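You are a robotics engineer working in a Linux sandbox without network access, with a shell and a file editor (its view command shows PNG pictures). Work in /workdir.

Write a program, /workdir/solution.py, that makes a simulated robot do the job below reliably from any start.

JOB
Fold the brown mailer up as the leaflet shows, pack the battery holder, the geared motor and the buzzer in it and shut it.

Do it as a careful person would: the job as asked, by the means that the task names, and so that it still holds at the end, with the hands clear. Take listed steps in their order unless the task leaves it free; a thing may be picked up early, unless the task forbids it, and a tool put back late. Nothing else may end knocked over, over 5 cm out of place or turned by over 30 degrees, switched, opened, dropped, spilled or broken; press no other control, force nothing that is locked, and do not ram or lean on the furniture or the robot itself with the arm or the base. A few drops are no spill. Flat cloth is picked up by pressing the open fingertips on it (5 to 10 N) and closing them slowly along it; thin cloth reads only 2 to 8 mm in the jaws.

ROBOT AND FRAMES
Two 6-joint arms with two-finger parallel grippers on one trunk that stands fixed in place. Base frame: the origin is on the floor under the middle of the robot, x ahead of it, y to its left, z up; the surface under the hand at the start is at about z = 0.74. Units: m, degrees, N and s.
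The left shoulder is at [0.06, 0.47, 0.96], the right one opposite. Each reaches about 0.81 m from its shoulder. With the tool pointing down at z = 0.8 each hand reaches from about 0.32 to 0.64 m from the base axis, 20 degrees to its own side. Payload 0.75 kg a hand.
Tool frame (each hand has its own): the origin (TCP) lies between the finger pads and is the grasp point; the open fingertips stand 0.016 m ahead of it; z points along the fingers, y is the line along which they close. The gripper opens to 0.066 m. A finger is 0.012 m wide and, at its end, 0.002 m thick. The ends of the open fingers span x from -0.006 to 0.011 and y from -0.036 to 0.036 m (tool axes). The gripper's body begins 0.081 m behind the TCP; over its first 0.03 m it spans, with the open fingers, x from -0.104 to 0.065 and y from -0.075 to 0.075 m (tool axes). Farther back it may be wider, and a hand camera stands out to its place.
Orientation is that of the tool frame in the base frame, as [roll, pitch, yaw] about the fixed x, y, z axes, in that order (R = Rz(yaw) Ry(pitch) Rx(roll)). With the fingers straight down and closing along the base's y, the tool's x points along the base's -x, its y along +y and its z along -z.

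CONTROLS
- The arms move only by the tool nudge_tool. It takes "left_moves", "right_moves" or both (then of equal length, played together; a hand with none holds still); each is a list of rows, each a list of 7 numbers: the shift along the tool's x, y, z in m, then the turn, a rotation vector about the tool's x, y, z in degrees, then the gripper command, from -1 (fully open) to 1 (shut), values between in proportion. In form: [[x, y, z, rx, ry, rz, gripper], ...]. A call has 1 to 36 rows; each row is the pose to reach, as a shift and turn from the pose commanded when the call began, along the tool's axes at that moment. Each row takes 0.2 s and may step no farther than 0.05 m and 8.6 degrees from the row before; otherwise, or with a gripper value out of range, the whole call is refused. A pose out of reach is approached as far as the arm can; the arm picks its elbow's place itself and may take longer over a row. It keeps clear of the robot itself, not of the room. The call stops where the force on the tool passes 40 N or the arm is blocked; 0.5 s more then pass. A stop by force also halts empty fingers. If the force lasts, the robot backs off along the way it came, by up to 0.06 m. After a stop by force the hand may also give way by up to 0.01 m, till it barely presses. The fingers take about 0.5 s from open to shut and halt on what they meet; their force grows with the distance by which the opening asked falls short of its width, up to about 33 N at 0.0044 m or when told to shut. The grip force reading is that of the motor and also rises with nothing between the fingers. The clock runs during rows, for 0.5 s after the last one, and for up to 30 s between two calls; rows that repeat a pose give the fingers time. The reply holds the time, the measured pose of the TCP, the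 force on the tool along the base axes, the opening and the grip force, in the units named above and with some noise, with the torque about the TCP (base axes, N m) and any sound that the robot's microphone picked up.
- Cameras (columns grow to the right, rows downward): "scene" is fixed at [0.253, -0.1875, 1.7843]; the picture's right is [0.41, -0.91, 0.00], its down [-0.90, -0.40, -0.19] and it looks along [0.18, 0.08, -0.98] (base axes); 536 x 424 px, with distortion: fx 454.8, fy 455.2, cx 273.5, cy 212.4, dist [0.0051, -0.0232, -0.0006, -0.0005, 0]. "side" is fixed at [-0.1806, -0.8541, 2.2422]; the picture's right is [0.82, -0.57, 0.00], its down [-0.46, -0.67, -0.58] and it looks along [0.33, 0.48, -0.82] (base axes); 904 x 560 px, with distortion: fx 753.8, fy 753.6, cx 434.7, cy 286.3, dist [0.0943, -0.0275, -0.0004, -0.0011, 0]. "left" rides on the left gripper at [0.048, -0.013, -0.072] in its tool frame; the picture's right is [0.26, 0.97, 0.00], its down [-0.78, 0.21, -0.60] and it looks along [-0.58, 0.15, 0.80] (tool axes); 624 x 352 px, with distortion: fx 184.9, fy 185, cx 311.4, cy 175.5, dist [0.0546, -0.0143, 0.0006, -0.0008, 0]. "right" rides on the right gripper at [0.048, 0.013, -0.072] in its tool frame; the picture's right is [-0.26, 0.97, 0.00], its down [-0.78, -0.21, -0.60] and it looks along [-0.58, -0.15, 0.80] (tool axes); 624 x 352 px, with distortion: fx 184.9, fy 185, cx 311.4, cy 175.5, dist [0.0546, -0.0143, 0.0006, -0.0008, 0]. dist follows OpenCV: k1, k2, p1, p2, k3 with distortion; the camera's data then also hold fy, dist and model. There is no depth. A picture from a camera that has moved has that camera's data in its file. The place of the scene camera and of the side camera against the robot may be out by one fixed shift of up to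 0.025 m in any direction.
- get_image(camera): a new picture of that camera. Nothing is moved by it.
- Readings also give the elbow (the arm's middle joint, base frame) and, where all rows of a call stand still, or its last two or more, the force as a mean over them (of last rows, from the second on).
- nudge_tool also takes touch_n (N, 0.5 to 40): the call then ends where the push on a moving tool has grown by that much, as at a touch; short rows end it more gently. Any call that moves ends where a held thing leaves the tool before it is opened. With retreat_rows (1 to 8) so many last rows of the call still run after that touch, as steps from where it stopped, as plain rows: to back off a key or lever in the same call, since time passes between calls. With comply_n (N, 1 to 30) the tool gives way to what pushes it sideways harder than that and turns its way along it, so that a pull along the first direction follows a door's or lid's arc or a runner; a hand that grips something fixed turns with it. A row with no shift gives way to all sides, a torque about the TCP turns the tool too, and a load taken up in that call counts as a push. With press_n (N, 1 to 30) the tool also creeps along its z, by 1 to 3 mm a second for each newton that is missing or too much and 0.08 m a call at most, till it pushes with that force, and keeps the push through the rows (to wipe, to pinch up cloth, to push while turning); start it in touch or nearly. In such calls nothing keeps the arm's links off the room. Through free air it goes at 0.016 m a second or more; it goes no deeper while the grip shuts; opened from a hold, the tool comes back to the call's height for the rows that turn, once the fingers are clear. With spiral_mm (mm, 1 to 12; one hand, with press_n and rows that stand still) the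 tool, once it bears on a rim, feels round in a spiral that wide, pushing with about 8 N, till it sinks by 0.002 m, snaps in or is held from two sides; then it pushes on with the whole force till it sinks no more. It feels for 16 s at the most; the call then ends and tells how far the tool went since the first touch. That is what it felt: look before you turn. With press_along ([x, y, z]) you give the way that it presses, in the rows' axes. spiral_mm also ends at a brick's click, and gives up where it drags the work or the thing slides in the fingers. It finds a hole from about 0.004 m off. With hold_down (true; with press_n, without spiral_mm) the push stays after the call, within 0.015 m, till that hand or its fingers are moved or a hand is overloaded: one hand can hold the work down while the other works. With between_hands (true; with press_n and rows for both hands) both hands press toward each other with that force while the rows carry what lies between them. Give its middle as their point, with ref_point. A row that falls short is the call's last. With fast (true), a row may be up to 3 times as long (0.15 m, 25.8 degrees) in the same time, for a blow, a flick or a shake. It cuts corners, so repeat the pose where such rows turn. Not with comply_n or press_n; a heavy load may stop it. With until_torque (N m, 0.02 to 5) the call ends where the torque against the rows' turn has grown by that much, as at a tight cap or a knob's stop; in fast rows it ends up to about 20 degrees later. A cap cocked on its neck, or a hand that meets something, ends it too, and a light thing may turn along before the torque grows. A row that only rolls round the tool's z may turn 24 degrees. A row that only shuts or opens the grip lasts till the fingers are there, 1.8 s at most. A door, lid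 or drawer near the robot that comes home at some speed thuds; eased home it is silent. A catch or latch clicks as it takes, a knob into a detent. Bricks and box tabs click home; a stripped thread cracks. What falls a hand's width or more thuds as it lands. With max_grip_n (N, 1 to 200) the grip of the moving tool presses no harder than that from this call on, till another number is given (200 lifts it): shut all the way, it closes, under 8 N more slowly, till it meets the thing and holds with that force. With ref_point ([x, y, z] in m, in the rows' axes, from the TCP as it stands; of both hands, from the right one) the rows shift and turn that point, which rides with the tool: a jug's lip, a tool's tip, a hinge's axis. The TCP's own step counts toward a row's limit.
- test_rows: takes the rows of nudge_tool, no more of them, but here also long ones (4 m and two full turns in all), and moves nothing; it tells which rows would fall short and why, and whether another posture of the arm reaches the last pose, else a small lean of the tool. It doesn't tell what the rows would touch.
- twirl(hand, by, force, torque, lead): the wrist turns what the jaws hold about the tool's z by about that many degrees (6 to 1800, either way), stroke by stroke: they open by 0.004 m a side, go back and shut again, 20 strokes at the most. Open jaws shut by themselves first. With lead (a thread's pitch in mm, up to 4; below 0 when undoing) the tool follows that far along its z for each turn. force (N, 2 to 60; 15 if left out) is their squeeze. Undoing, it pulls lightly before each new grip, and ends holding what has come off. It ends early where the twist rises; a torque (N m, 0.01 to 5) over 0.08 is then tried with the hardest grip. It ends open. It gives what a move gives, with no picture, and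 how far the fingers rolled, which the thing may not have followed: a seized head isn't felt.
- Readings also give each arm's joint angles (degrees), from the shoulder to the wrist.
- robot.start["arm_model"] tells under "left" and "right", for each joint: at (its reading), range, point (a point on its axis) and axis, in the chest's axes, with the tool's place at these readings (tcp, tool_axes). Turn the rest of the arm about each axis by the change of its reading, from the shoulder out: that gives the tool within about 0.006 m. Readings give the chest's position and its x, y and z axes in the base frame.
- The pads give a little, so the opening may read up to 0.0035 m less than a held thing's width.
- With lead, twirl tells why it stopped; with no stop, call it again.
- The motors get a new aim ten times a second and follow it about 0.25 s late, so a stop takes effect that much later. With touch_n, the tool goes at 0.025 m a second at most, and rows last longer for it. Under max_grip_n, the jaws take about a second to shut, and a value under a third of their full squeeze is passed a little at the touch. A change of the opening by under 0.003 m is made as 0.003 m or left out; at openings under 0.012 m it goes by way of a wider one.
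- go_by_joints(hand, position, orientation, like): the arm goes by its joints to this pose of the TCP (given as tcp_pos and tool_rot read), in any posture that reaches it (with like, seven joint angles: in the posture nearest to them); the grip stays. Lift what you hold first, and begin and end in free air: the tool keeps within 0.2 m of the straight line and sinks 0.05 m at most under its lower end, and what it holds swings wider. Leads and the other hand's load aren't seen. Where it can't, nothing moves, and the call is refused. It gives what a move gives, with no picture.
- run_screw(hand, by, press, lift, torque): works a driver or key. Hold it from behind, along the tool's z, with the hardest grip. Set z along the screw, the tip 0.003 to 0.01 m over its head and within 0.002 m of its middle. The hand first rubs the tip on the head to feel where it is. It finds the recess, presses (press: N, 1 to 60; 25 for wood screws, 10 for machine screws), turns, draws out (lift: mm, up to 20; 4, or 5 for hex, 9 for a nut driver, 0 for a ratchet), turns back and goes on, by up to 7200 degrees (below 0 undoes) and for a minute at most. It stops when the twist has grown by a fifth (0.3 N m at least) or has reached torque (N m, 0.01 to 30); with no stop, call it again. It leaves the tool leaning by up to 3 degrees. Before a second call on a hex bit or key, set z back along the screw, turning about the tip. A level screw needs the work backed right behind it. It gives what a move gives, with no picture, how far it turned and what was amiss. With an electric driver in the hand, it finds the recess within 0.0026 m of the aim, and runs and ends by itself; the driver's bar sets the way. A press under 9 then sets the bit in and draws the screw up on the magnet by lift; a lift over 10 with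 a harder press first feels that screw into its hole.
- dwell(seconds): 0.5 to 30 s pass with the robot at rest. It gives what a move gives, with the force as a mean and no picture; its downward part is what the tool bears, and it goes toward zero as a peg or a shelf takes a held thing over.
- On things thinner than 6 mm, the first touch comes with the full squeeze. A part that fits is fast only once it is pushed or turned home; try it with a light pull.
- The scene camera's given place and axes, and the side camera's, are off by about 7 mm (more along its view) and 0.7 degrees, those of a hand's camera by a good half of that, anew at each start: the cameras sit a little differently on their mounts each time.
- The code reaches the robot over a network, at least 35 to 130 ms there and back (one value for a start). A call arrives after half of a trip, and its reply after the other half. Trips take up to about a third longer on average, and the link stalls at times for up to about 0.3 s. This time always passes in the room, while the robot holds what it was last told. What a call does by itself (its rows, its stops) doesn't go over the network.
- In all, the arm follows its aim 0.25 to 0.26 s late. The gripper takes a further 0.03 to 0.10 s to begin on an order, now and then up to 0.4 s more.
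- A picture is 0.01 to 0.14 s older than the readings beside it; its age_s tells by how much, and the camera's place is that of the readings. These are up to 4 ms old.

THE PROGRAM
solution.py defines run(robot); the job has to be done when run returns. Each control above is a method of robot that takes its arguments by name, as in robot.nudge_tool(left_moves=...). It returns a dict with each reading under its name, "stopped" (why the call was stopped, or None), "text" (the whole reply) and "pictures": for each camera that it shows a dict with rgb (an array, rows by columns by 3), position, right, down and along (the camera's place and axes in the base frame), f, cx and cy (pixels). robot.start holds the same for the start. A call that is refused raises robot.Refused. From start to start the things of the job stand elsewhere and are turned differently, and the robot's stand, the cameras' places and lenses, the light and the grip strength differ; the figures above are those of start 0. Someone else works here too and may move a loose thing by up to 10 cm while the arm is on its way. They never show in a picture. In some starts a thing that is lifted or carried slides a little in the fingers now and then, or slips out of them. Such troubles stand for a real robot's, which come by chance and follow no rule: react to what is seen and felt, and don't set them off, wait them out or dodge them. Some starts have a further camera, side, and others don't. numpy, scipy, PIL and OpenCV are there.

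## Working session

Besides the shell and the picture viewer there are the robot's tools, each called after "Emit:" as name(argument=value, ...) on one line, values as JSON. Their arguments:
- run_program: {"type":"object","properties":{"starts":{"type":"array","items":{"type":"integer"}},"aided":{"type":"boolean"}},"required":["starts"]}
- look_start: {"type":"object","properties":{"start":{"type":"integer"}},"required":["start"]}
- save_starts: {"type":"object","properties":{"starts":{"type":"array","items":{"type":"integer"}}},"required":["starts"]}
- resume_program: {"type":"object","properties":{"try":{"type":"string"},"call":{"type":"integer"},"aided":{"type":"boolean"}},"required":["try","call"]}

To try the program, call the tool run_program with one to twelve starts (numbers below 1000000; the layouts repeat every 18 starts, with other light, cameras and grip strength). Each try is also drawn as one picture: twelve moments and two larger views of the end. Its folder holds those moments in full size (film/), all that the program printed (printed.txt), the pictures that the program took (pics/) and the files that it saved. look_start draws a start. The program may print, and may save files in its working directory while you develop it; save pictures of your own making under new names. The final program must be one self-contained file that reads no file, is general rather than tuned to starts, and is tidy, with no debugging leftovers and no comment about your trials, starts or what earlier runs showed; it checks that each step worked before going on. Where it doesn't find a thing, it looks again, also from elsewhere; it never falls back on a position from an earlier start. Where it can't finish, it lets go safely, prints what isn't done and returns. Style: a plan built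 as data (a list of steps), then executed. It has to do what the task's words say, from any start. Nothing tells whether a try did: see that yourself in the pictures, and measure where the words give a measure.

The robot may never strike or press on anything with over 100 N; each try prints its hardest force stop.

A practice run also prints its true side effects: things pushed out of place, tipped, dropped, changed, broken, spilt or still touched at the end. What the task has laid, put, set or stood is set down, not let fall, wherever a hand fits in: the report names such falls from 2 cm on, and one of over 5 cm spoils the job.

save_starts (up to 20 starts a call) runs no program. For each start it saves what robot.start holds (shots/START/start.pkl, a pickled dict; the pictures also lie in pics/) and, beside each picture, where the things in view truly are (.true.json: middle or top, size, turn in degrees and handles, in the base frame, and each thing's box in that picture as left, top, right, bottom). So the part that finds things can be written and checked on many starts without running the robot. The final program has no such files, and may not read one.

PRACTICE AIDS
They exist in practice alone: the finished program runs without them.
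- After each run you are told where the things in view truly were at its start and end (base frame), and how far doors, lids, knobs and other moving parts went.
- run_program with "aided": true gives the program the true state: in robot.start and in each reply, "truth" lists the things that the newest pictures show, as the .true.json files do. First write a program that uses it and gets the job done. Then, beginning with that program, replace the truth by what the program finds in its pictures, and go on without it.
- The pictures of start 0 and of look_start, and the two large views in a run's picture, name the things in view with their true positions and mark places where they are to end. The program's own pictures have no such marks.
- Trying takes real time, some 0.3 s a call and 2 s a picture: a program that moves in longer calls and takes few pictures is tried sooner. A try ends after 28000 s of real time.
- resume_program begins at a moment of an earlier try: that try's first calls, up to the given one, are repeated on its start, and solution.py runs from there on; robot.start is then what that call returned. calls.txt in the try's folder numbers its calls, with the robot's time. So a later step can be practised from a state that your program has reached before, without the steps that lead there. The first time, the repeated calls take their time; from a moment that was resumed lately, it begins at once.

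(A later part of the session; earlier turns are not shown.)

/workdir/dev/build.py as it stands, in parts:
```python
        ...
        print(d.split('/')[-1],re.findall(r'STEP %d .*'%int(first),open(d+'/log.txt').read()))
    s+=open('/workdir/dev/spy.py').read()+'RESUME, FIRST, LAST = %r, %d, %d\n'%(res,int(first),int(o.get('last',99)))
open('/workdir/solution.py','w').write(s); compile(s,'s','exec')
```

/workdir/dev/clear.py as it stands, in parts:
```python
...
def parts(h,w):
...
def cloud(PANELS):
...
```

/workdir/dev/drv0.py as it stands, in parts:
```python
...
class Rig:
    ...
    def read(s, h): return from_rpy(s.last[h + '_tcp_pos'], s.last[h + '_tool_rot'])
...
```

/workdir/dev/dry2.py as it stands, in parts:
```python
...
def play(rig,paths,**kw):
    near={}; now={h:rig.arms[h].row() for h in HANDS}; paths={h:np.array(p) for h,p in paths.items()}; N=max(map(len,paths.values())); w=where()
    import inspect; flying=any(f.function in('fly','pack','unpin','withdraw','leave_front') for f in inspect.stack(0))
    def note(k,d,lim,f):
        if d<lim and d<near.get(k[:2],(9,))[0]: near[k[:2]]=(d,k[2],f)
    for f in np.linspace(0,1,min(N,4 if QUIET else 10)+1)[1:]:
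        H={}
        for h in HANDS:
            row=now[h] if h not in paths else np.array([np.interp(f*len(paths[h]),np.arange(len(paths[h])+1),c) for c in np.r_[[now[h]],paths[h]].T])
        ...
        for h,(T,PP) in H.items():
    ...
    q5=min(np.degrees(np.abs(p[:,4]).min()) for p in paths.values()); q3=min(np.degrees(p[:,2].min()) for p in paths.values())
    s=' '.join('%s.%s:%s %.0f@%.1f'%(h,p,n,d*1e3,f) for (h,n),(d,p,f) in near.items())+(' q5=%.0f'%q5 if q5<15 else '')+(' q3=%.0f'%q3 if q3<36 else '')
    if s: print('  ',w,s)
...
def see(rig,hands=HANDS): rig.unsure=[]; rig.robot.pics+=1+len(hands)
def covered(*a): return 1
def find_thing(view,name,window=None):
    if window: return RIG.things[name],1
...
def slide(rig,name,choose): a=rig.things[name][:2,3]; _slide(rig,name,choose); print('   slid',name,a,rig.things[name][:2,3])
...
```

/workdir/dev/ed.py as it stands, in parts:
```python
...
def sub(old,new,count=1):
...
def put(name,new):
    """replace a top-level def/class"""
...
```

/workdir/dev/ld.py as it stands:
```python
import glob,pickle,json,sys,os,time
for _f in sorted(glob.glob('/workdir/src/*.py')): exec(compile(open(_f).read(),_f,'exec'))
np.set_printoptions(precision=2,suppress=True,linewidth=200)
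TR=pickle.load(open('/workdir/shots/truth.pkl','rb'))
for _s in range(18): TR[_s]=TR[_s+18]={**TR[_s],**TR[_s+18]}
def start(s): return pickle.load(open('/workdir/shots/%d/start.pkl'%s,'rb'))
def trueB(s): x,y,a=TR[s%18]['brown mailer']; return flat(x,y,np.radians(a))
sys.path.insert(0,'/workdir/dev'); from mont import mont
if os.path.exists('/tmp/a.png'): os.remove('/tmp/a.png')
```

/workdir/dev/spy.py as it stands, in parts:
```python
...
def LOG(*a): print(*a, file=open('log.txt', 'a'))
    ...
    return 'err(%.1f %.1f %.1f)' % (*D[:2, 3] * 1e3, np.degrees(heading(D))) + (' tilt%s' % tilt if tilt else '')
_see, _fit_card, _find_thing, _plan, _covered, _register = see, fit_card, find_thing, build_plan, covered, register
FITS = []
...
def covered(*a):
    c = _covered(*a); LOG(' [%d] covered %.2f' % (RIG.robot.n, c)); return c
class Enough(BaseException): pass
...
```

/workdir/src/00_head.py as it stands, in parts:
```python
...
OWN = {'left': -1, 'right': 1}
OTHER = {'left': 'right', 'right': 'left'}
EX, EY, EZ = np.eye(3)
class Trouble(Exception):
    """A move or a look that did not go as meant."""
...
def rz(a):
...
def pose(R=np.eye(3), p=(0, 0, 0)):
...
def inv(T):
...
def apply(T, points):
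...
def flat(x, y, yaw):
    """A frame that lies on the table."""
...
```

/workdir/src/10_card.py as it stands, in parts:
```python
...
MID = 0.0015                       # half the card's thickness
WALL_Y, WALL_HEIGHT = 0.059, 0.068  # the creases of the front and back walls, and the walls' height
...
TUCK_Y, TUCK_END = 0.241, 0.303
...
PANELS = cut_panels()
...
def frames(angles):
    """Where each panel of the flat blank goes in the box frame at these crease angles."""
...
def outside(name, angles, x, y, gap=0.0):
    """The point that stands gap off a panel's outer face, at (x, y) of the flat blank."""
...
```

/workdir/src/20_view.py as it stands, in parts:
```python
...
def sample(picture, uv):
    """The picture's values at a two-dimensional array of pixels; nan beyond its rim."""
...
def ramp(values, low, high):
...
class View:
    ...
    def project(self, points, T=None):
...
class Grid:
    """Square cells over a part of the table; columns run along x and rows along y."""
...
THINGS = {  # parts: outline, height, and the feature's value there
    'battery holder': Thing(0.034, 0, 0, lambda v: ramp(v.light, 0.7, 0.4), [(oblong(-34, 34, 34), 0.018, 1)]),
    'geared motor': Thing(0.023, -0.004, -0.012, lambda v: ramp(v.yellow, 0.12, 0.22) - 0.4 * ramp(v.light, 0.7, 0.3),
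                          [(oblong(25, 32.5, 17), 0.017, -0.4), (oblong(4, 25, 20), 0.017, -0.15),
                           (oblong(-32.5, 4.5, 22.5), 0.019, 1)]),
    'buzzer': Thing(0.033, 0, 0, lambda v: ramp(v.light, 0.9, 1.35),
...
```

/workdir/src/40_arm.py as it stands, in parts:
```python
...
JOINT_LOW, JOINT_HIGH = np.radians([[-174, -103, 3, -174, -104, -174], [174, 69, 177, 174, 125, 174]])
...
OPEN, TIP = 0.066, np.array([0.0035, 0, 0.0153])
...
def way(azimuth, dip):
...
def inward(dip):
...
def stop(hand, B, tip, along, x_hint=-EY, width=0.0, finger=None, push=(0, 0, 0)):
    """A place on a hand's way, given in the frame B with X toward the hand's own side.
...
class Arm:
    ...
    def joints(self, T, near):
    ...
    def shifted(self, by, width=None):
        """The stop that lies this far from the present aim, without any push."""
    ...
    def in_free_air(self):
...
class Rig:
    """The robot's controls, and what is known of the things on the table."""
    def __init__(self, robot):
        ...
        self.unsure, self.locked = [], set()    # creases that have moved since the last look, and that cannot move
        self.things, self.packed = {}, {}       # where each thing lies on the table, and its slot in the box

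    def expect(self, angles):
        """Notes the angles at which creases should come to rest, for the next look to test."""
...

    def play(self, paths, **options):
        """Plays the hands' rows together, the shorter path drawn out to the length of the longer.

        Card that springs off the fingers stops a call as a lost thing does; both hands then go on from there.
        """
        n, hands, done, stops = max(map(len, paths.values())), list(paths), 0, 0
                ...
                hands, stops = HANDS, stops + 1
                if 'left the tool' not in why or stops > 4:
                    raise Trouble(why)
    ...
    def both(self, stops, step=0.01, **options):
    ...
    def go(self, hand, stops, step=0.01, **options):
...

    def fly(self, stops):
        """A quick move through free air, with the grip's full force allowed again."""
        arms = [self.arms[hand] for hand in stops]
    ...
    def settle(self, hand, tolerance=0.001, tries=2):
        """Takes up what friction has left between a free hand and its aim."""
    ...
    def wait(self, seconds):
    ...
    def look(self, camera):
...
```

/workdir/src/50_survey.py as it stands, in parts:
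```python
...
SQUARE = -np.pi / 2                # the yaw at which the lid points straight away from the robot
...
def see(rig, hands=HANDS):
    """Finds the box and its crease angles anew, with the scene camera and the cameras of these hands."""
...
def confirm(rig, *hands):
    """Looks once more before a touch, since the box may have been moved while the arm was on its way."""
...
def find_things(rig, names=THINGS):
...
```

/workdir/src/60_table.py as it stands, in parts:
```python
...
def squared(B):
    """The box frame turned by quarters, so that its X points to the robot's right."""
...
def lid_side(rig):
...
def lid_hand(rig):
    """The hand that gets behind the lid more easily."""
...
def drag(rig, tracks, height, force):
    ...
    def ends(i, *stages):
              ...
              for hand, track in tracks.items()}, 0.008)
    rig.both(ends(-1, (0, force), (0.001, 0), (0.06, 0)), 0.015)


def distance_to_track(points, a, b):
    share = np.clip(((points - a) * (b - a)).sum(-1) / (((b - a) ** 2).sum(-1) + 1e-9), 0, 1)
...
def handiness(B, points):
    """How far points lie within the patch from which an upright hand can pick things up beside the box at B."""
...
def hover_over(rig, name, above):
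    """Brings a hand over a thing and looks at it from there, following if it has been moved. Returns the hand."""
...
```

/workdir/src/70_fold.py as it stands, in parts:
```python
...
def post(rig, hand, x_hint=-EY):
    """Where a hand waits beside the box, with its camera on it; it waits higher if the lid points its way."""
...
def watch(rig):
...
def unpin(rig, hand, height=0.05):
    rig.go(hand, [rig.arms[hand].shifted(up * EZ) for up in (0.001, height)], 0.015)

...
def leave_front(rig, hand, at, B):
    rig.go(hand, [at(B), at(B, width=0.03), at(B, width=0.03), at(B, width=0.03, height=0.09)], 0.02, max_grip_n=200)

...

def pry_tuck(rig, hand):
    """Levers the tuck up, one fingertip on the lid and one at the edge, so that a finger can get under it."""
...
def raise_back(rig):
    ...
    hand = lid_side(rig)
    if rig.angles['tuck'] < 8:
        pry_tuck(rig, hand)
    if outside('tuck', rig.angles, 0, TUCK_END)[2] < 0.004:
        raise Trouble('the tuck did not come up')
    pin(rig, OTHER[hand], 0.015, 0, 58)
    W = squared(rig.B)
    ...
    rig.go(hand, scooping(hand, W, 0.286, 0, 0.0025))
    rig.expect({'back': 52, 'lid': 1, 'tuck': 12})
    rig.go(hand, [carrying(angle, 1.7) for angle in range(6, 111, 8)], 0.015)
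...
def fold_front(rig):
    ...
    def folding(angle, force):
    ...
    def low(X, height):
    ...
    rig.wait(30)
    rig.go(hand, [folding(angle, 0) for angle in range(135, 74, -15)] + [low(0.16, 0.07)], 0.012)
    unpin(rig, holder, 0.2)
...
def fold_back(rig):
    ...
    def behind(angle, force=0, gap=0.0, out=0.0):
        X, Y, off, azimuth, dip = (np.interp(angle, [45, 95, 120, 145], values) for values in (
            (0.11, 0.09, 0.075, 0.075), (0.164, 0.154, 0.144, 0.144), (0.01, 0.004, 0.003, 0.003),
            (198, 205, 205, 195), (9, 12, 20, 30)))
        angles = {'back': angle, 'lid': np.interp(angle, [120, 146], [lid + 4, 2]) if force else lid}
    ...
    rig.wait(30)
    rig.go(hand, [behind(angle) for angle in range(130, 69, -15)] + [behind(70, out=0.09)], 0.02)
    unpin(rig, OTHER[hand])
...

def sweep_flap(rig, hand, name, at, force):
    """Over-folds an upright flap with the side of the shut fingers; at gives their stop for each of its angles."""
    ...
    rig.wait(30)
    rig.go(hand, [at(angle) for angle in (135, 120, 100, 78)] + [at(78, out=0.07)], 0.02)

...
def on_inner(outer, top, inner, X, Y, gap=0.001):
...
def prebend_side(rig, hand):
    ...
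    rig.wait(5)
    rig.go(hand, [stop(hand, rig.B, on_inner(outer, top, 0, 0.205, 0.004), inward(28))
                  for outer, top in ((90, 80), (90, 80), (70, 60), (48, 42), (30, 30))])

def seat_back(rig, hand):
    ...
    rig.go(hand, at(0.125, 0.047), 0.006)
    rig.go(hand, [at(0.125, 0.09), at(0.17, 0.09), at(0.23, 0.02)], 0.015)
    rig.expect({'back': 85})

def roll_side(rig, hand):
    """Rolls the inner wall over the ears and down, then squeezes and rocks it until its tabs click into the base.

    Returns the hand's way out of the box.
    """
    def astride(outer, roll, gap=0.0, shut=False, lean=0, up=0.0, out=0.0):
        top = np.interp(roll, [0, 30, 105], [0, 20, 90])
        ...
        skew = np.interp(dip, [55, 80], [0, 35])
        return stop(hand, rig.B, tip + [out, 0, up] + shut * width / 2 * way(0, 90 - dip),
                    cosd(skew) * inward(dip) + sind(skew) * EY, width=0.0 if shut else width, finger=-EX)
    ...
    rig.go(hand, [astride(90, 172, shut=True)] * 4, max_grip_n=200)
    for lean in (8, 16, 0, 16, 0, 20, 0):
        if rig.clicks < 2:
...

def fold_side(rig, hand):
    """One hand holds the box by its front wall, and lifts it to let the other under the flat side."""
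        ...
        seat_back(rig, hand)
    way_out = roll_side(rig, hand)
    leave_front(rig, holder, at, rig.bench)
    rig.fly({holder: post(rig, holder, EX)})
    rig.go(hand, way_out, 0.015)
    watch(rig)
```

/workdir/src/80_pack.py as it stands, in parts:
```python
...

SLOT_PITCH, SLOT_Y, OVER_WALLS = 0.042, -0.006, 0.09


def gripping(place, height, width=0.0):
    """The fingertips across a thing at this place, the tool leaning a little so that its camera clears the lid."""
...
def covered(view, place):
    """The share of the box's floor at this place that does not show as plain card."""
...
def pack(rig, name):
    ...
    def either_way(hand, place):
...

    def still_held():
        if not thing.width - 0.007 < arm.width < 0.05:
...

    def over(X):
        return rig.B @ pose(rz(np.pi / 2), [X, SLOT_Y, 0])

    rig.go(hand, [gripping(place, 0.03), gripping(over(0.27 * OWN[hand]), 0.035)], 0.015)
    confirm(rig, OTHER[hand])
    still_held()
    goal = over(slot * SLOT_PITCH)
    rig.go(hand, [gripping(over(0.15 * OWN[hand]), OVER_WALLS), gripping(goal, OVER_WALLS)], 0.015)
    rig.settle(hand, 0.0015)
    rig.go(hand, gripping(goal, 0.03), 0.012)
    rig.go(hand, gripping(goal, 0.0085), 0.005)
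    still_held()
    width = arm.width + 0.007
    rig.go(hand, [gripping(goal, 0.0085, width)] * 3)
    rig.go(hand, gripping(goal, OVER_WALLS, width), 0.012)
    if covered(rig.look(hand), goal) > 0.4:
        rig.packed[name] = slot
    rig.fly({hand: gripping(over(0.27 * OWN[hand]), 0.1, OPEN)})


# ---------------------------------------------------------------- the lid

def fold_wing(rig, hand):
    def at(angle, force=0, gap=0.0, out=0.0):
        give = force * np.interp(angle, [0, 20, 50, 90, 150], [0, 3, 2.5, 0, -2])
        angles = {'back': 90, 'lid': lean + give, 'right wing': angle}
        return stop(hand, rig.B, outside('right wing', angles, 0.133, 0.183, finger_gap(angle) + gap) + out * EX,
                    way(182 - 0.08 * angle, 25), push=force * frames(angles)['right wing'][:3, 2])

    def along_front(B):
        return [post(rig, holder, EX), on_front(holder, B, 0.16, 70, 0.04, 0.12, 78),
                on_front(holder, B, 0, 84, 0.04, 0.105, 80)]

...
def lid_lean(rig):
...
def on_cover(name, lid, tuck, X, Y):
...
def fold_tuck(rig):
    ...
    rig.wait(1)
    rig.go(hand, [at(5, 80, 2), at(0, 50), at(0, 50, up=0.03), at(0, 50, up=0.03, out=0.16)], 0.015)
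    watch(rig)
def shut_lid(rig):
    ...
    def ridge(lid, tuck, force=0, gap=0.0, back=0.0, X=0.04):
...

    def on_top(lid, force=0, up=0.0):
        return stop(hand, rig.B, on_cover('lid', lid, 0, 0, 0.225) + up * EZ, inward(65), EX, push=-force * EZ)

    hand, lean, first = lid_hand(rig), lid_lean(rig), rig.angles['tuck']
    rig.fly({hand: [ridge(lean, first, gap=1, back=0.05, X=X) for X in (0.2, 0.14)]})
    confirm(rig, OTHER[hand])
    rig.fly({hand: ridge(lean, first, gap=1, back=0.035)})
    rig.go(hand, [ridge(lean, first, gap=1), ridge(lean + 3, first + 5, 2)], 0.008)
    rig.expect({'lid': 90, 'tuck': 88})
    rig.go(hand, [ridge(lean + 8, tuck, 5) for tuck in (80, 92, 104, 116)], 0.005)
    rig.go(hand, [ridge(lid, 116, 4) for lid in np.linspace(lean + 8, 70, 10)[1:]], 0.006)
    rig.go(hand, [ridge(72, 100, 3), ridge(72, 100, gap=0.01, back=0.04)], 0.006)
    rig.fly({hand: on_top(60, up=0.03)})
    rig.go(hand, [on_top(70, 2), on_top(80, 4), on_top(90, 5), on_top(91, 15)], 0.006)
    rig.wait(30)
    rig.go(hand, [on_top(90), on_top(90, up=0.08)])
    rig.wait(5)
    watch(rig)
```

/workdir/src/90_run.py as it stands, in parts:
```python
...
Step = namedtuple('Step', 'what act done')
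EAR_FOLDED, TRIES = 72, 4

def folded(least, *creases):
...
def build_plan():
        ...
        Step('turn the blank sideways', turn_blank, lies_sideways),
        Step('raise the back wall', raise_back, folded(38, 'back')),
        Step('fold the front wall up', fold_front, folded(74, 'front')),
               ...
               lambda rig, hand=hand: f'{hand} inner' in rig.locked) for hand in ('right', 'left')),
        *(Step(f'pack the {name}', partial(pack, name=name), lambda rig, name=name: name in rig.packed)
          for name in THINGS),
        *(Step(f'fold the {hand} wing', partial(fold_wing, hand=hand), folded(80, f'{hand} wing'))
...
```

```bash
cd /workdir; cp -r src /tmp/src_ctx8; cat > /tmp/e.py <<'E'
exec(open('/workdir/dev/ed.py').read())
# --- rig
sub('''    def fly(self, stops):
''','''    def leave(self, hand, stops, step=0.015, **options):
        """Takes a hand off the work, into free air."""
        self.go(hand, stops, step, **options)
        self.arms[hand].in_free_air()

    def fly(self, stops):
''')
sub('''    def play(self, paths, **options):''','''    def play(self, paths, carrying=False, **options):''')
sub('''        Card that springs off the fingers stops a call as a lost thing does; both hands then go on from there.
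''','''        Card that springs off the fingers stops a call as a lost thing does; unless carrying, the hands then go on.
''')
sub("if 'left the tool' not in why or stops > 4:","if carrying or 'left the tool' not in why or stops > 4:")
sub('''        self.things, self.packed = {}, {}       # where each thing lies on the table, and its slot in the box
''','''        self.things = {}                        # where each thing lies on the table
        self.contents = None                    # the part of the box's floor that was covered before the last pick
''')
sub('''    rig.both(ends(-1, (0, force), (0.001, 0), (0.06, 0)), 0.015)
''','''    rig.both(ends(-1, (0, force), (0.001, 0), (0.06, 0)), 0.015)
    for hand in tracks:
        rig.arms[hand].in_free_air()
''')
sub("    rig.go(hand, [rig.arms[hand].shifted(up * EZ) for up in (0.001, height)], 0.015)","    rig.leave(hand, [rig.arms[hand].shifted(up * EZ) for up in (0.001, height)])")
sub("    rig.go(hand, [at(B), at(B, width=0.03), at(B, width=0.03), at(B, width=0.03, height=0.09)], 0.02, max_grip_n=200)",
"    rig.leave(hand, [at(B), *[at(B, width=0.03)] * 2, at(B, width=0.03, height=0.09)], 0.02, max_grip_n=200)")
put('pry_tuck','''
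def pry_tuck(rig):
    """Levers the tuck up, one fingertip on the lid and one at the edge, so that a finger can get under it."""
    def at(lean, width, force=0, up=0.0):
        return stop(hand, squared(rig.B), [TUCK_Y - 0.002, 0, 2 * MID + up], inward(88.3 + lean), width=0.064,
                    finger=-EX, push=force * inward(79 if lean else 90))._replace(width=width)

    hand = lid_side(rig)
    rig.fly({hand: at(0, OPEN, up=0.05)})
    confirm(rig, hand)
    rig.go(hand, at(0, OPEN, up=0.012), 0.02)
    rig.go(hand, at(0, OPEN, up=0.004), 0.004)
    rig.settle(hand, 0.0005, 3)
    rig.go(hand, [at(0, OPEN), at(0, OPEN, 26)], 0.003)
    rig.expect({'tuck': 9})
    for lean, squeeze in ((0, 13), (3, 13), (6, 17), (10, 17), (16, 17), (34, 17)):
        rig.go(hand, at(lean, 0, 26), 0.004, max_grip_n=squeeze)
        if rig.arms[hand].width < 0.05:
            break
    rig.leave(hand, [at(lean / 3, 0, 16), at(lean / 3, OPEN, 10), at(lean / 3, OPEN), at(lean / 3, OPEN, up=0.04)], 0.01)
    see(rig)
''')
sub('''    if rig.angles['tuck'] < 8:
        pry_tuck(rig, hand)
    if outside('tuck', rig.angles, 0, TUCK_END)[2] < 0.004:
        raise Trouble('the tuck did not come up')
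''','')
sub('''        Step('raise the back wall',''','''        Step('pry the tuck up', pry_tuck, folded(6, 'tuck')),
        Step('raise the back wall',''')
sub("    rig.go(hand, [behind(angle) for angle in range(130, 69, -15)] + [behind(70, out=0.09)], 0.02)","    rig.leave(hand, [behind(angle) for angle in range(130, 69, -15)] + [behind(70, out=0.09)], 0.02)")
sub("    rig.go(hand, [folding(angle, 0) for angle in range(135, 74, -15)] + [low(0.16, 0.07)], 0.012)","    rig.leave(hand, [folding(angle, 0) for angle in range(135, 74, -15)] + [low(0.16, 0.07)], 0.012)")
sub("    rig.go(hand, [at(angle) for angle in (135, 120, 100, 78)] + [at(78, out=0.07)], 0.02)","    rig.leave(hand, [at(angle) for angle in (135, 120, 100, 78)] + [at(78, out=0.07)], 0.02)")
sub("    rig.go(hand, [at(0.125, 0.09), at(0.17, 0.09), at(0.23, 0.02)], 0.015)","    rig.leave(hand, [at(0.125, 0.09), at(0.17, 0.09), at(0.23, 0.02)])")
sub('''    rig.go(hand, [stop(hand, rig.B, on_inner(outer, top, 0, 0.205, 0.004), inward(28))
                  for outer, top in ((90, 80), (90, 80), (70, 60), (48, 42), (30, 30))])''','''    rig.leave(hand, [stop(hand, rig.B, on_inner(outer, top, 0, 0.205, 0.004), inward(28))
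                     for outer, top in ((90, 80), (90, 80), (70, 60), (48, 42), (30, 30))], 0.01)''')
sub("(0.11, 0.09, 0.075, 0.075), (0.164, 0.154, 0.144, 0.144)","(0.125, 0.09, 0.075, 0.075), (0.205, 0.154, 0.144, 0.144)")
# --- sides
s=open('/workdir/src/70_fold.py').read()
a=s.index("    for lean in (8, 16, 0, 16, 0, 20, 0):"); b=s.index("def fold_side")
s=s[:a]+'''    for lean in (8, 16, 0, 16, 0, 20):
        if rig.arms[hand].width > 0.0125:
            rig.go(hand, [astride(90, 178, shut=True, lean=lean)] * 2)
    rig.go(hand, [astride(90, 178, shut=True)] * 2)
    rig.leave(hand, [astride(90, roll, gap=0.004) for roll in (172, 160, 145, 130, 110, 90, 70, 50)]
              + [astride(90, 50, gap=0.004, out=0.05)], 0.01)


def lock_side(rig, hand):
    """Presses on the side's top until the tabs have clicked home."""
    def at(X, height, force=0):
        return stop(hand, rig.B, [X, 0.004, height], inward(34), push=-force * EZ)

    rig.fly({hand: [at(0.125, 0.095), at(0.084, 0.085)]})
    for force in (20, 30):
        rig.go(hand, [at(0.084, 0.073), *[at(0.084, 0.071, force)] * 3], 0.005)
        if rig.clicks:
            break
    rig.leave(hand, [at(0.084, 0.073), at(0.084, 0.085), at(0.16, 0.1)])
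    if not rig.clicks:
        raise Trouble('the tabs did not click home')
    locked = {f'{hand} {name}': angle for name, angle in
              (('front ear', 90), ('back ear', 90), ('outer', 90), ('top', 81), ('inner', 99))}
    rig.angles.update(locked, front=90, back=90)
    rig.locked |= set(locked)
    rig.unsure = []


'''+s[b:]
open('/workdir/src/70_fold.py','w').write(s)
sub('''    """Rolls the inner wall over the ears and down, then squeezes and rocks it until its tabs click into the base.

    Returns the hand's way out of the box.
    """''','''    """Rolls the inner wall over the ears and down, then squeezes and rocks it until its tabs find their slots."""''')
sub("shut=False, lean=0, up=0.0, out=0.0):","shut=False, lean=0, out=0.0):")
sub("tip + [out, 0, up] + shut","tip + out * EX + shut")
sub('''    way_out = roll_side(rig, hand)
    leave_front(rig, holder, at, rig.bench)
    rig.fly({holder: post(rig, holder, EX)})
    rig.go(hand, way_out, 0.015)
''','''    roll_side(rig, hand)
    lock_side(rig, hand)
    leave_front(rig, holder, at, rig.bench)
    rig.fly({holder: post(rig, holder, EX)})
''')
sub('''    rig.go(hand, [astride(90, 178, shut=True)] * 2)
''','''    rig.go(hand, [astride(90, 178, shut=True)] * 2)
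    if rig.arms[hand].width > 0.0125:
        raise Trouble('the tabs did not find their slots')
    rig.expect({f'{hand} outer': 90, f'{hand} top': 78, f'{hand} inner': 102})
''')
# --- packing
sub("SLOT_PITCH, SLOT_Y, OVER_WALLS = 0.042, -0.006, 0.09\n","SLOT_PITCH, SLOT_Y, OVER_WALLS = 0.042, -0.006, 0.09\nFLOOR = Grid((-0.08, -0.05), (0.081, 0.055), 0.002)\n")
put('covered','''
def contents(rig):
    """The points of the box's floor at which the scene camera shows something other than card."""
    view = rig.look('scene')
    uv = view.project(apply(rig.B, np.dstack([FLOOR.points, np.full(FLOOR.shape, 0.015)])))
    return FLOOR.points[sample(view.brown * ramp(view.yellow, 0.2, 0.14), uv) < 0.5]


def holds_more(rig):
    return rig.contents is not None and (len(contents(rig)) - len(rig.contents)) * FLOOR.cell ** 2 > 0.022 ** 2


def free_slot(rig, hand):
    """The X at which a thing has most room; the hand's own end of the box is filled first."""
    def clearance(X):
        return np.linalg.norm((rig.contents - [X, SLOT_Y]) * [1, 0.3], axis=1).min(initial=0.02)

    return max(OWN[hand] * np.linspace(SLOT_PITCH, -SLOT_PITCH, 43), key=clearance)
''')
s=open('/workdir/src/80_pack.py').read()
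a=s.index("    def still_held():"); b=s.index("# ---------------------------------------------------------------- the lid")
s=s[:a]+'''    def over(X):
        return rig.B @ pose(rz(np.pi / 2), [X, SLOT_Y, 0])

    def carry(stops, step, **options):
        rig.go(hand, stops, step, carrying=True, **options)
        if not 0.012 < arm.width < 0.055:
            raise Trouble(f'the {name} is not in the fingers')

    thing, rig.contents = THINGS[name], contents(rig)
    if name not in rig.things:
        find_things(rig, [name])
    if handiness(rig.B, rig.things[name][None, :2, 3])[0] < 0:
        slide(rig, name, choose)
    hand = hover_over(rig, name, above)
    arm, place = rig.arms[hand], either_way(hand, rig.things.pop(name))
    rig.go(hand, gripping(place, 0.03, OPEN), 0.02)
    rig.settle(hand)
    rig.go(hand, gripping(place, 0.005, thing.width + 0.024), 0.006)
    carry([gripping(place, 0.005)] * 4, 0.01, max_grip_n=25)
    try:
        carry([gripping(place, 0.028), gripping(over(0.27 * OWN[hand]), 0.032)], 0.015)
        confirm(rig, OTHER[hand])
        goal = over(free_slot(rig, hand))
        carry([gripping(over(0.15 * OWN[hand]), OVER_WALLS), gripping(goal, OVER_WALLS)], 0.015)
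        rig.settle(hand, 0.0015)
        carry(gripping(goal, 0.03), 0.012)
        carry(gripping(goal, 0.0085), 0.005)
    finally:
        pass


'''+s[b:]
open('/workdir/src/80_pack.py','w').write(s)
E
python3 /tmp/e.py
```

```text
(no output)
```

```bash
cd /workdir; cat > /tmp/e.py <<'E'
exec(open('/workdir/dev/ed.py').read())
sub("if carrying or 'left the tool' not in why or stops > 4:\n                    raise Trouble(why)\n","if 'left the tool' not in why or stops > 4:\n                    raise Trouble(why)\n                if carrying:\n                    return self.wait(1)\n")
sub("min(initial=0.02)","min(initial=0.025)")
sub("0.042, -0.006, 0.09\n","0.042, -0.006, 0.1\n")
s=open('/workdir/src/80_pack.py').read()
a=s.index("    def carry(stops"); b=s.index("# ---------------------------------------------------------------- the lid")
s=s[:a]+'''    def carry(stops, step, **options):
        rig.go(hand, stops, step, carrying=True, **options)
        if arm.width < 0.012:
            arm.in_free_air()
            raise Trouble(f'the {name} is not in the fingers')

    thing, rig.contents = THINGS[name], contents(rig)
    if name not in rig.things:
        find_things(rig, [name])
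    if handiness(rig.B, rig.things[name][None, :2, 3])[0] < 0:
        slide(rig, name, choose)
    hand = hover_over(rig, name, above)
    arm, place = rig.arms[hand], either_way(hand, rig.things.pop(name))
    rig.go(hand, gripping(place, 0.03, OPEN), 0.02)
    rig.settle(hand)
    rig.go(hand, gripping(place, 0.005, thing.width + 0.024), 0.006)
    carry([gripping(place, 0.005)] * 4, 0.01, max_grip_n=25)
    carry([gripping(place, 0.028), gripping(over(0.27 * OWN[hand]), 0.033)], 0.015)
    confirm(rig, OTHER[hand])
    goal = over(free_slot(rig, hand))
    carry([gripping(over(0.15 * OWN[hand]), OVER_WALLS), gripping(goal, OVER_WALLS)], 0.015)
    rig.settle(hand, 0.0015)
    carry(gripping(goal, 0.03), 0.012)
    carry(gripping(goal, 0.0085), 0.005)
    width = min(arm.width + 0.007, OPEN)
    rig.leave(hand, [gripping(goal, 0.0085, width)] * 3)
    rig.leave(hand, gripping(goal, OVER_WALLS, width), 0.012)
    rig.fly({hand: gripping(over(0.34 * OWN[hand]), OVER_WALLS, OPEN)})


'''+s[b:]
a=s.index("    def on_top(lid")
s=s[:a]+'''    def on_top(lid, force=0, up=0.0):
        return stop(hand, rig.B, on_cover('lid', lid, 0, 0.04, TUCK_Y - 0.031) + up * EZ, inward(75) + 0.2 * EY, EX, 0.06,
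                    EY, -force * EZ)

    hand, lean, first = lid_hand(rig), lid_lean(rig), rig.angles['tuck']
    if on_cover('tuck', lean, first, 0, TUCK_END)[2] > WALL_HEIGHT - 0.004:
        rig.fly({hand: [ridge(lean, first, gap=1, back=0.05, X=X) for X in (0.2, 0.14)]})
        confirm(rig, OTHER[hand])
        rig.fly({hand: ridge(lean, first, gap=1, back=0.035)})
        rig.go(hand, [ridge(lean, first, gap=1), ridge(lean + 3, first + 5, 2)], 0.008)
        rig.expect({'lid': 90, 'tuck': 88})
        pinched = min(lean + 8, 50)
        rig.go(hand, [ridge(pinched, tuck, 5) for tuck in (80, 92, 104, 116)], 0.005)
        rig.go(hand, [ridge(lid, 116, 4) for lid in np.linspace(pinched, 70, 10)[1:]], 0.006)
        rig.leave(hand, [ridge(72, 100, 3), on_top(76, 4)], 0.006)
    else:
        rig.fly({hand: [post(rig, hand, EX), on_top(lean, up=0.06)]})
        confirm(rig, OTHER[hand])
        rig.expect({'lid': 90, 'tuck': 88})
        rig.go(hand, on_top(lean))
    rig.go(hand, [on_top(83, 5), on_top(90, 6), on_top(91, 18)], 0.005)
    rig.wait(30)
    rig.leave(hand, [on_top(90), on_top(90, up=0.1)], 0.01)
    rig.wait(5)
    watch(rig)


'''
open('/workdir/src/80_pack.py','w').write(s)
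sub("    rig.go(hand, [at(5, 80, 2), at(0, 50), at(0, 50, up=0.03), at(0, 50, up=0.03, out=0.16)], 0.015)","    rig.leave(hand, [at(5, 80, 2), at(0, 50), at(0, 50, up=0.03), at(0, 50, up=0.03, out=0.16)])")
sub('''        *(Step(f'pack the {name}', partial(pack, name=name), lambda rig, name=name: name in rig.packed)
          for name in THINGS),''','''        *(Step(f'pack the {name}', partial(pack, name=name), holds_more) for name in THINGS),''')
sub("EAR_FOLDED, TRIES = 72, 4","TRIES = 4")
sub('''def sweep_flap(rig''','''EAR_FOLDED = 72


def sweep_flap(rig''')
s=open('/workdir/dev/spy.py').read()
s=s.replace("build_plan, covered, register","build_plan, contents, register").replace("def covered(*a):","def contents(*a):").replace("LOG(' [%d] covered %.2f' % (RIG.robot.n, c))","LOG(' [%d] covered %d' % (RIG.robot.n, 4 * len(c)))")
open('/workdir/dev/spy.py','w').write(s)
s=open('/workdir/dev/dry2.py').read()
s=s.replace("def covered(*a): return 1\n","""def holds_more(rig): return True
def contents(rig): return np.array([(x+d,0) for x in getattr(rig,'slots',[]) for d in (-.015,0,.015)]).reshape(-1,2)
_fs=free_slot
def free_slot(rig,hand): x=_fs(rig,hand); rig.slots=getattr(rig,'slots',[])+[x]; return x
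""").replace("'withdraw','leave_front')","'withdraw','leave','lock_side')")
open('/workdir/dev/dry2.py','w').write(s)
E
python3 /tmp/e.py; python3 dev/dry2.py 15 | cut -c1-260; sed -i "s/'back': 52, 'lid': 1/'back': 44, 'lid': 1/" src/70_fold.py;  python3 dev/dry2.py 15 4 7 | grep -E "fold_back|back wall|=>"; sed -i "s/'back': 44, 'lid': 1/'back': 52, 'lid': 1/" src/70_fold.py
```

```text
start 15
   slid geared motor [ 0.6  -0.05] [ 0.48 -0.32]
   pry_tuck:92 l.fin+:tuck -4@0.4
   fold_front:143 r.root-:front -7@0.1
   leave_front:54<carry_to_bench:157 r.tip-:front -1@0.1
   fold_back:179 r.root-:right wing -12@0.3
   unpin:34<fold_back:180 l.fin-:left outer 1@0.1 l.fin-:left top 1@0.1
   sweep_flap:196<fold_ears:215 r.root+:right back ear -9@0.1
   sweep_flap:192<fold_ears:215 r.fin+:right front ear 2@1.0
   sweep_flap:196<fold_ears:215 r.root+:right front ear -10@0.1
   unpin:34<fold_ears:216 l.fin-:left outer 1@0.1 l.fin-:left top 1@0.1
   sweep_flap:196<fold_ears:215 l.root-:left back ear -9@0.1
   sweep_flap:192<fold_ears:215 l.fin-:left front ear 2@1.0
   sweep_flap:196<fold_ears:215 l.root-:left front ear -10@0.1
   unpin:34<fold_ears:216 r.fin+:right outer 1@0.1 r.fin+:right top 1@0.1
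   prebend_side:235<fold_side:316 r.rail:right inner -13@0.2
   seat_back:246<fold_side:318 r.fin-:right inner 0@0.1 r.fin+:right wing -6@0.1
   roll_side:275<fold_side:319 r.root-:right outer 2@0.1 r.root-:right top 2@0.1
   lock_side:286<fold_side:320 r.fin-:right outer 1@0.9 r.fin-:right top -2@0.9 r.fin-:right inner -2@0.9
   lock_side:289<fold_side:320 r.fin-:right outer 1@0.1 r.tip-:right top -1@0.1 r.tip-:right inner -1@0.1
   leave_front:54<fold_side:321 l.tip+:front -2@0.1
   prebend_side:235<fold_side:316 l.rail:left inner -13@0.2
   roll_side:275<fold_side:319 l.root+:left outer 2@0.1 l.root+:left top 2@0.1
   lock_side:286<fold_side:320 l.fin+:left outer 1@0.9 l.fin+:left top -2@0.9 l.fin+:left inner -2@0.9
   lock_side:289<fold_side:320 l.fin+:left outer 1@0.1 l.tip+:left top -1@0.1 l.tip+:left inner -1@0.1
   leave_front:54<fold_side:321 r.tip+:front -1@0.2
   slid battery holder [0.25 0.41] [0.34 0.41]
   slid buzzer [ 0.61 -0.19] [ 0.55 -0.3 ]
   sweep_flap:196<fold_wing:105 r.root+:right wing -8@0.1
   leave_front:54<fold_wing:106 l.tip-:front -1@0.1
   sweep_flap:196<fold_wing:105 l.root-:left wing -8@0.1
   leave_front:54<fold_wing:106 r.tip-:front -1@0.1
   fold_tuck:137 r.root-:tuck -7@0.2
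   shut_lid:171 r.tip-:lid -1@0.1
  => (0.350 -0.050 0) (0.370 -0.000 -90) [] 264 97 965
fold the back wall up: a joint of the right arm would pass its limit
fold the back wall up: a joint of the right arm would pass its limit
fold the back wall up: a joint of the right arm would pass its limit
fold the back wall up: a joint of the right arm would pass its limit
  => (0.350 -0.050 0) (0.370 -0.000 -90) ['fold the back wall up'] 144 58 354
   fold_back:179 l.root+:left wing -12@0.3
   unpin:34<fold_back:180 r.fin+:right outer 1@0.1 r.fin+:right top 1@0.1
  => (0.405 -0.020 0) (0.395 0.020 -81) [] 263 97 959
fold the back wall up: a joint of the right arm would pass its limit
fold the back wall up: a joint of the right arm would pass its limit
fold the back wall up: a joint of the right arm would pass its limit
fold the back wall up: a joint of the right arm would pass its limit
  => (0.350 -0.050 0) (0.370 -0.000 -90) ['fold the back wall up'] 137 58 334
```

```bash
cd /workdir; cat > /tmp/t.py <<'E'
exec(open('/workdir/dev/ld.py').read()); from clear import parts,sdf,cloud
CL=cloud(PANELS)
class R: start=start(0)
rig=Rig(R); rig.B=flat(0.37,0,SQUARE); hand='right'; arm=rig.arms[hand]; PP=parts(hand,0)
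def clr(T,ang):
    F=frames(ang); o=(9,'')
    for name in ('right wing','lid','right back ear','tuck','right inner'):
        Q=apply(inv(T)@rig.B@F[name],CL[name])
        for pn,(E,pts) in PP.items(): o=min(o,(round(sdf(E,Q).min()*1e3-1.5),name+':'+pn))
    return o,min((round((apply(T,pts)[:,2].min()-.74)*1e3),pn) for pn,(E,pts) in PP.items())
for X,Y,az,dip in [(0.11,0.164,198,9),(0.125,0.205,198,9),(0.125,0.205,198,15),(0.13,0.2,190,15),(0.13,0.2,190,20),(0.13,0.2,198,20),(0.125,0.19,198,18),(0.12,0.18,200,16),(0.11,0.164,205,16)]:
  for first in (42,48):
    tip=outside('lid', {'back':first}, X, Y, 0.022); s=stop(hand, rig.B, tip, way(az, dip), -EZ)
    print(X,Y,az,dip,first,np.degrees(arm.joints(s.T,np.radians([15,60,60,80,80,-120])))[1:3],clr(s.T,{'back':first,'tuck':12}))
E
python3 /tmp/t.py
```

```text
0.11 0.164 198 9 42 [71.19 53.  ] ((2, 'right wing:fin+'), (5, 'cam'))
0.11 0.164 198 9 48 [68.43 56.93] ((2, 'right wing:fin+'), (15, 'cam'))
0.125 0.205 198 9 42 [73.91 41.06] ((6, 'right wing:fin+'), (33, 'cam'))
0.125 0.205 198 9 48 [69.33 48.14] ((6, 'right wing:fin+'), (45, 'cam'))
0.125 0.205 198 15 42 [70.5  43.66] ((4, 'right wing:fin+'), (42, 'cam'))
0.125 0.205 198 15 48 [66.23 50.03] ((5, 'right wing:fin+'), (55, 'cam'))
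0.13 0.2 190 15 42 [62.58 61.36] ((4, 'right wing:fin+'), (39, 'cam'))
0.13 0.2 190 15 48 [59.3  65.67] ((4, 'right wing:fin+'), (51, 'cam'))
0.13 0.2 190 20 42 [60.31 62.2 ] ((3, 'right wing:fin+'), (47, 'cam'))
0.13 0.2 190 20 48 [57.11 66.3 ] ((3, 'right wing:fin+'), (60, 'cam'))
0.13 0.2 198 20 42 [66.96 48.09] ((4, 'right wing:fin+'), (47, 'cam'))
0.13 0.2 198 20 48 [63.17 53.47] ((5, 'right wing:fin+'), (60, 'cam'))
0.125 0.19 198 18 42 [67.25 50.39] ((3, 'right wing:fin+'), (37, 'cam'))
0.125 0.19 198 18 48 [63.81 55.23] ((3, 'right wing:fin+'), (49, 'cam'))
0.12 0.18 200 16 42 [69.61 48.36] ((2, 'right wing:fin+'), (27, 'cam'))
0.12 0.18 200 16 48 [66.3  53.11] ((3, 'right wing:fin+'), (38, 'cam'))
0.11 0.164 205 16 42 [74.08 41.1 ] ((-1, 'right wing:root+'), (17, 'cam'))
0.11 0.164 205 16 48 [70.81 46.05] ((0, 'right wing:root+'), (26, 'cam'))
```

```bash
cd /workdir; cat > /tmp/e.py <<'E'
exec(open('/workdir/dev/ed.py').read())
sub("(0.205, 0.154, 0.144, 0.144)","(0.2, 0.154, 0.144, 0.144)")
sub("(198, 205, 205, 195), (9, 12, 20, 30)","(191, 205, 205, 195), (14, 12, 20, 30)")
s=open('/workdir/dev/dry2.py').read()
s=s.replace("(' q3=%.0f'%q3 if q3<36 else '')","(' q3=%.0f'%q3 if q3<36 else '')+''.join(' LIM%d=%.0f'%(j+1,m) for p in paths.values() for j,m in enumerate(np.degrees(np.minimum(p[:,:6]-JOINT_LOW,JOINT_HIGH-p[:,:6]).min(0))) if m<(4 if j<3 else 8))").replace(",'leave','lock_side')",")")
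open('/workdir/dev/dry2.py','w').write(s)
E
python3 /tmp/e.py; sed -i "s/'back': 52, 'lid': 1/'back': 46, 'lid': 1/" src/70_fold.py; nproc; for s in $(seq 0 17); do echo $s; done | OMP_NUM_THREADS=1 xargs -P 4 -I{} sh -c 'python3 dev/dry2.py -q {} > /tmp/dry{}.txt 2>&1'; sed -i "s/'back': 46, 'lid': 1/'back': 52, 'lid': 1/" src/70_fold.py; for s in $(seq 0 17); do grep -v "slid\|=> .* \[\]" /tmp/dry$s.txt | cut -c1-160; done
```

```text
2
start 0
     q3=35
start 1
start 2
start 3
start 4
   unpin:34<fold_front:144  q3=36
start 5
start 6
start 7
start 8
start 9
start 10
start 11
start 12
start 13
start 14
start 15
start 16
start 17
```

```bash
cd /workdir; python3 dev/build.py spy
```

```text
(no output)
```

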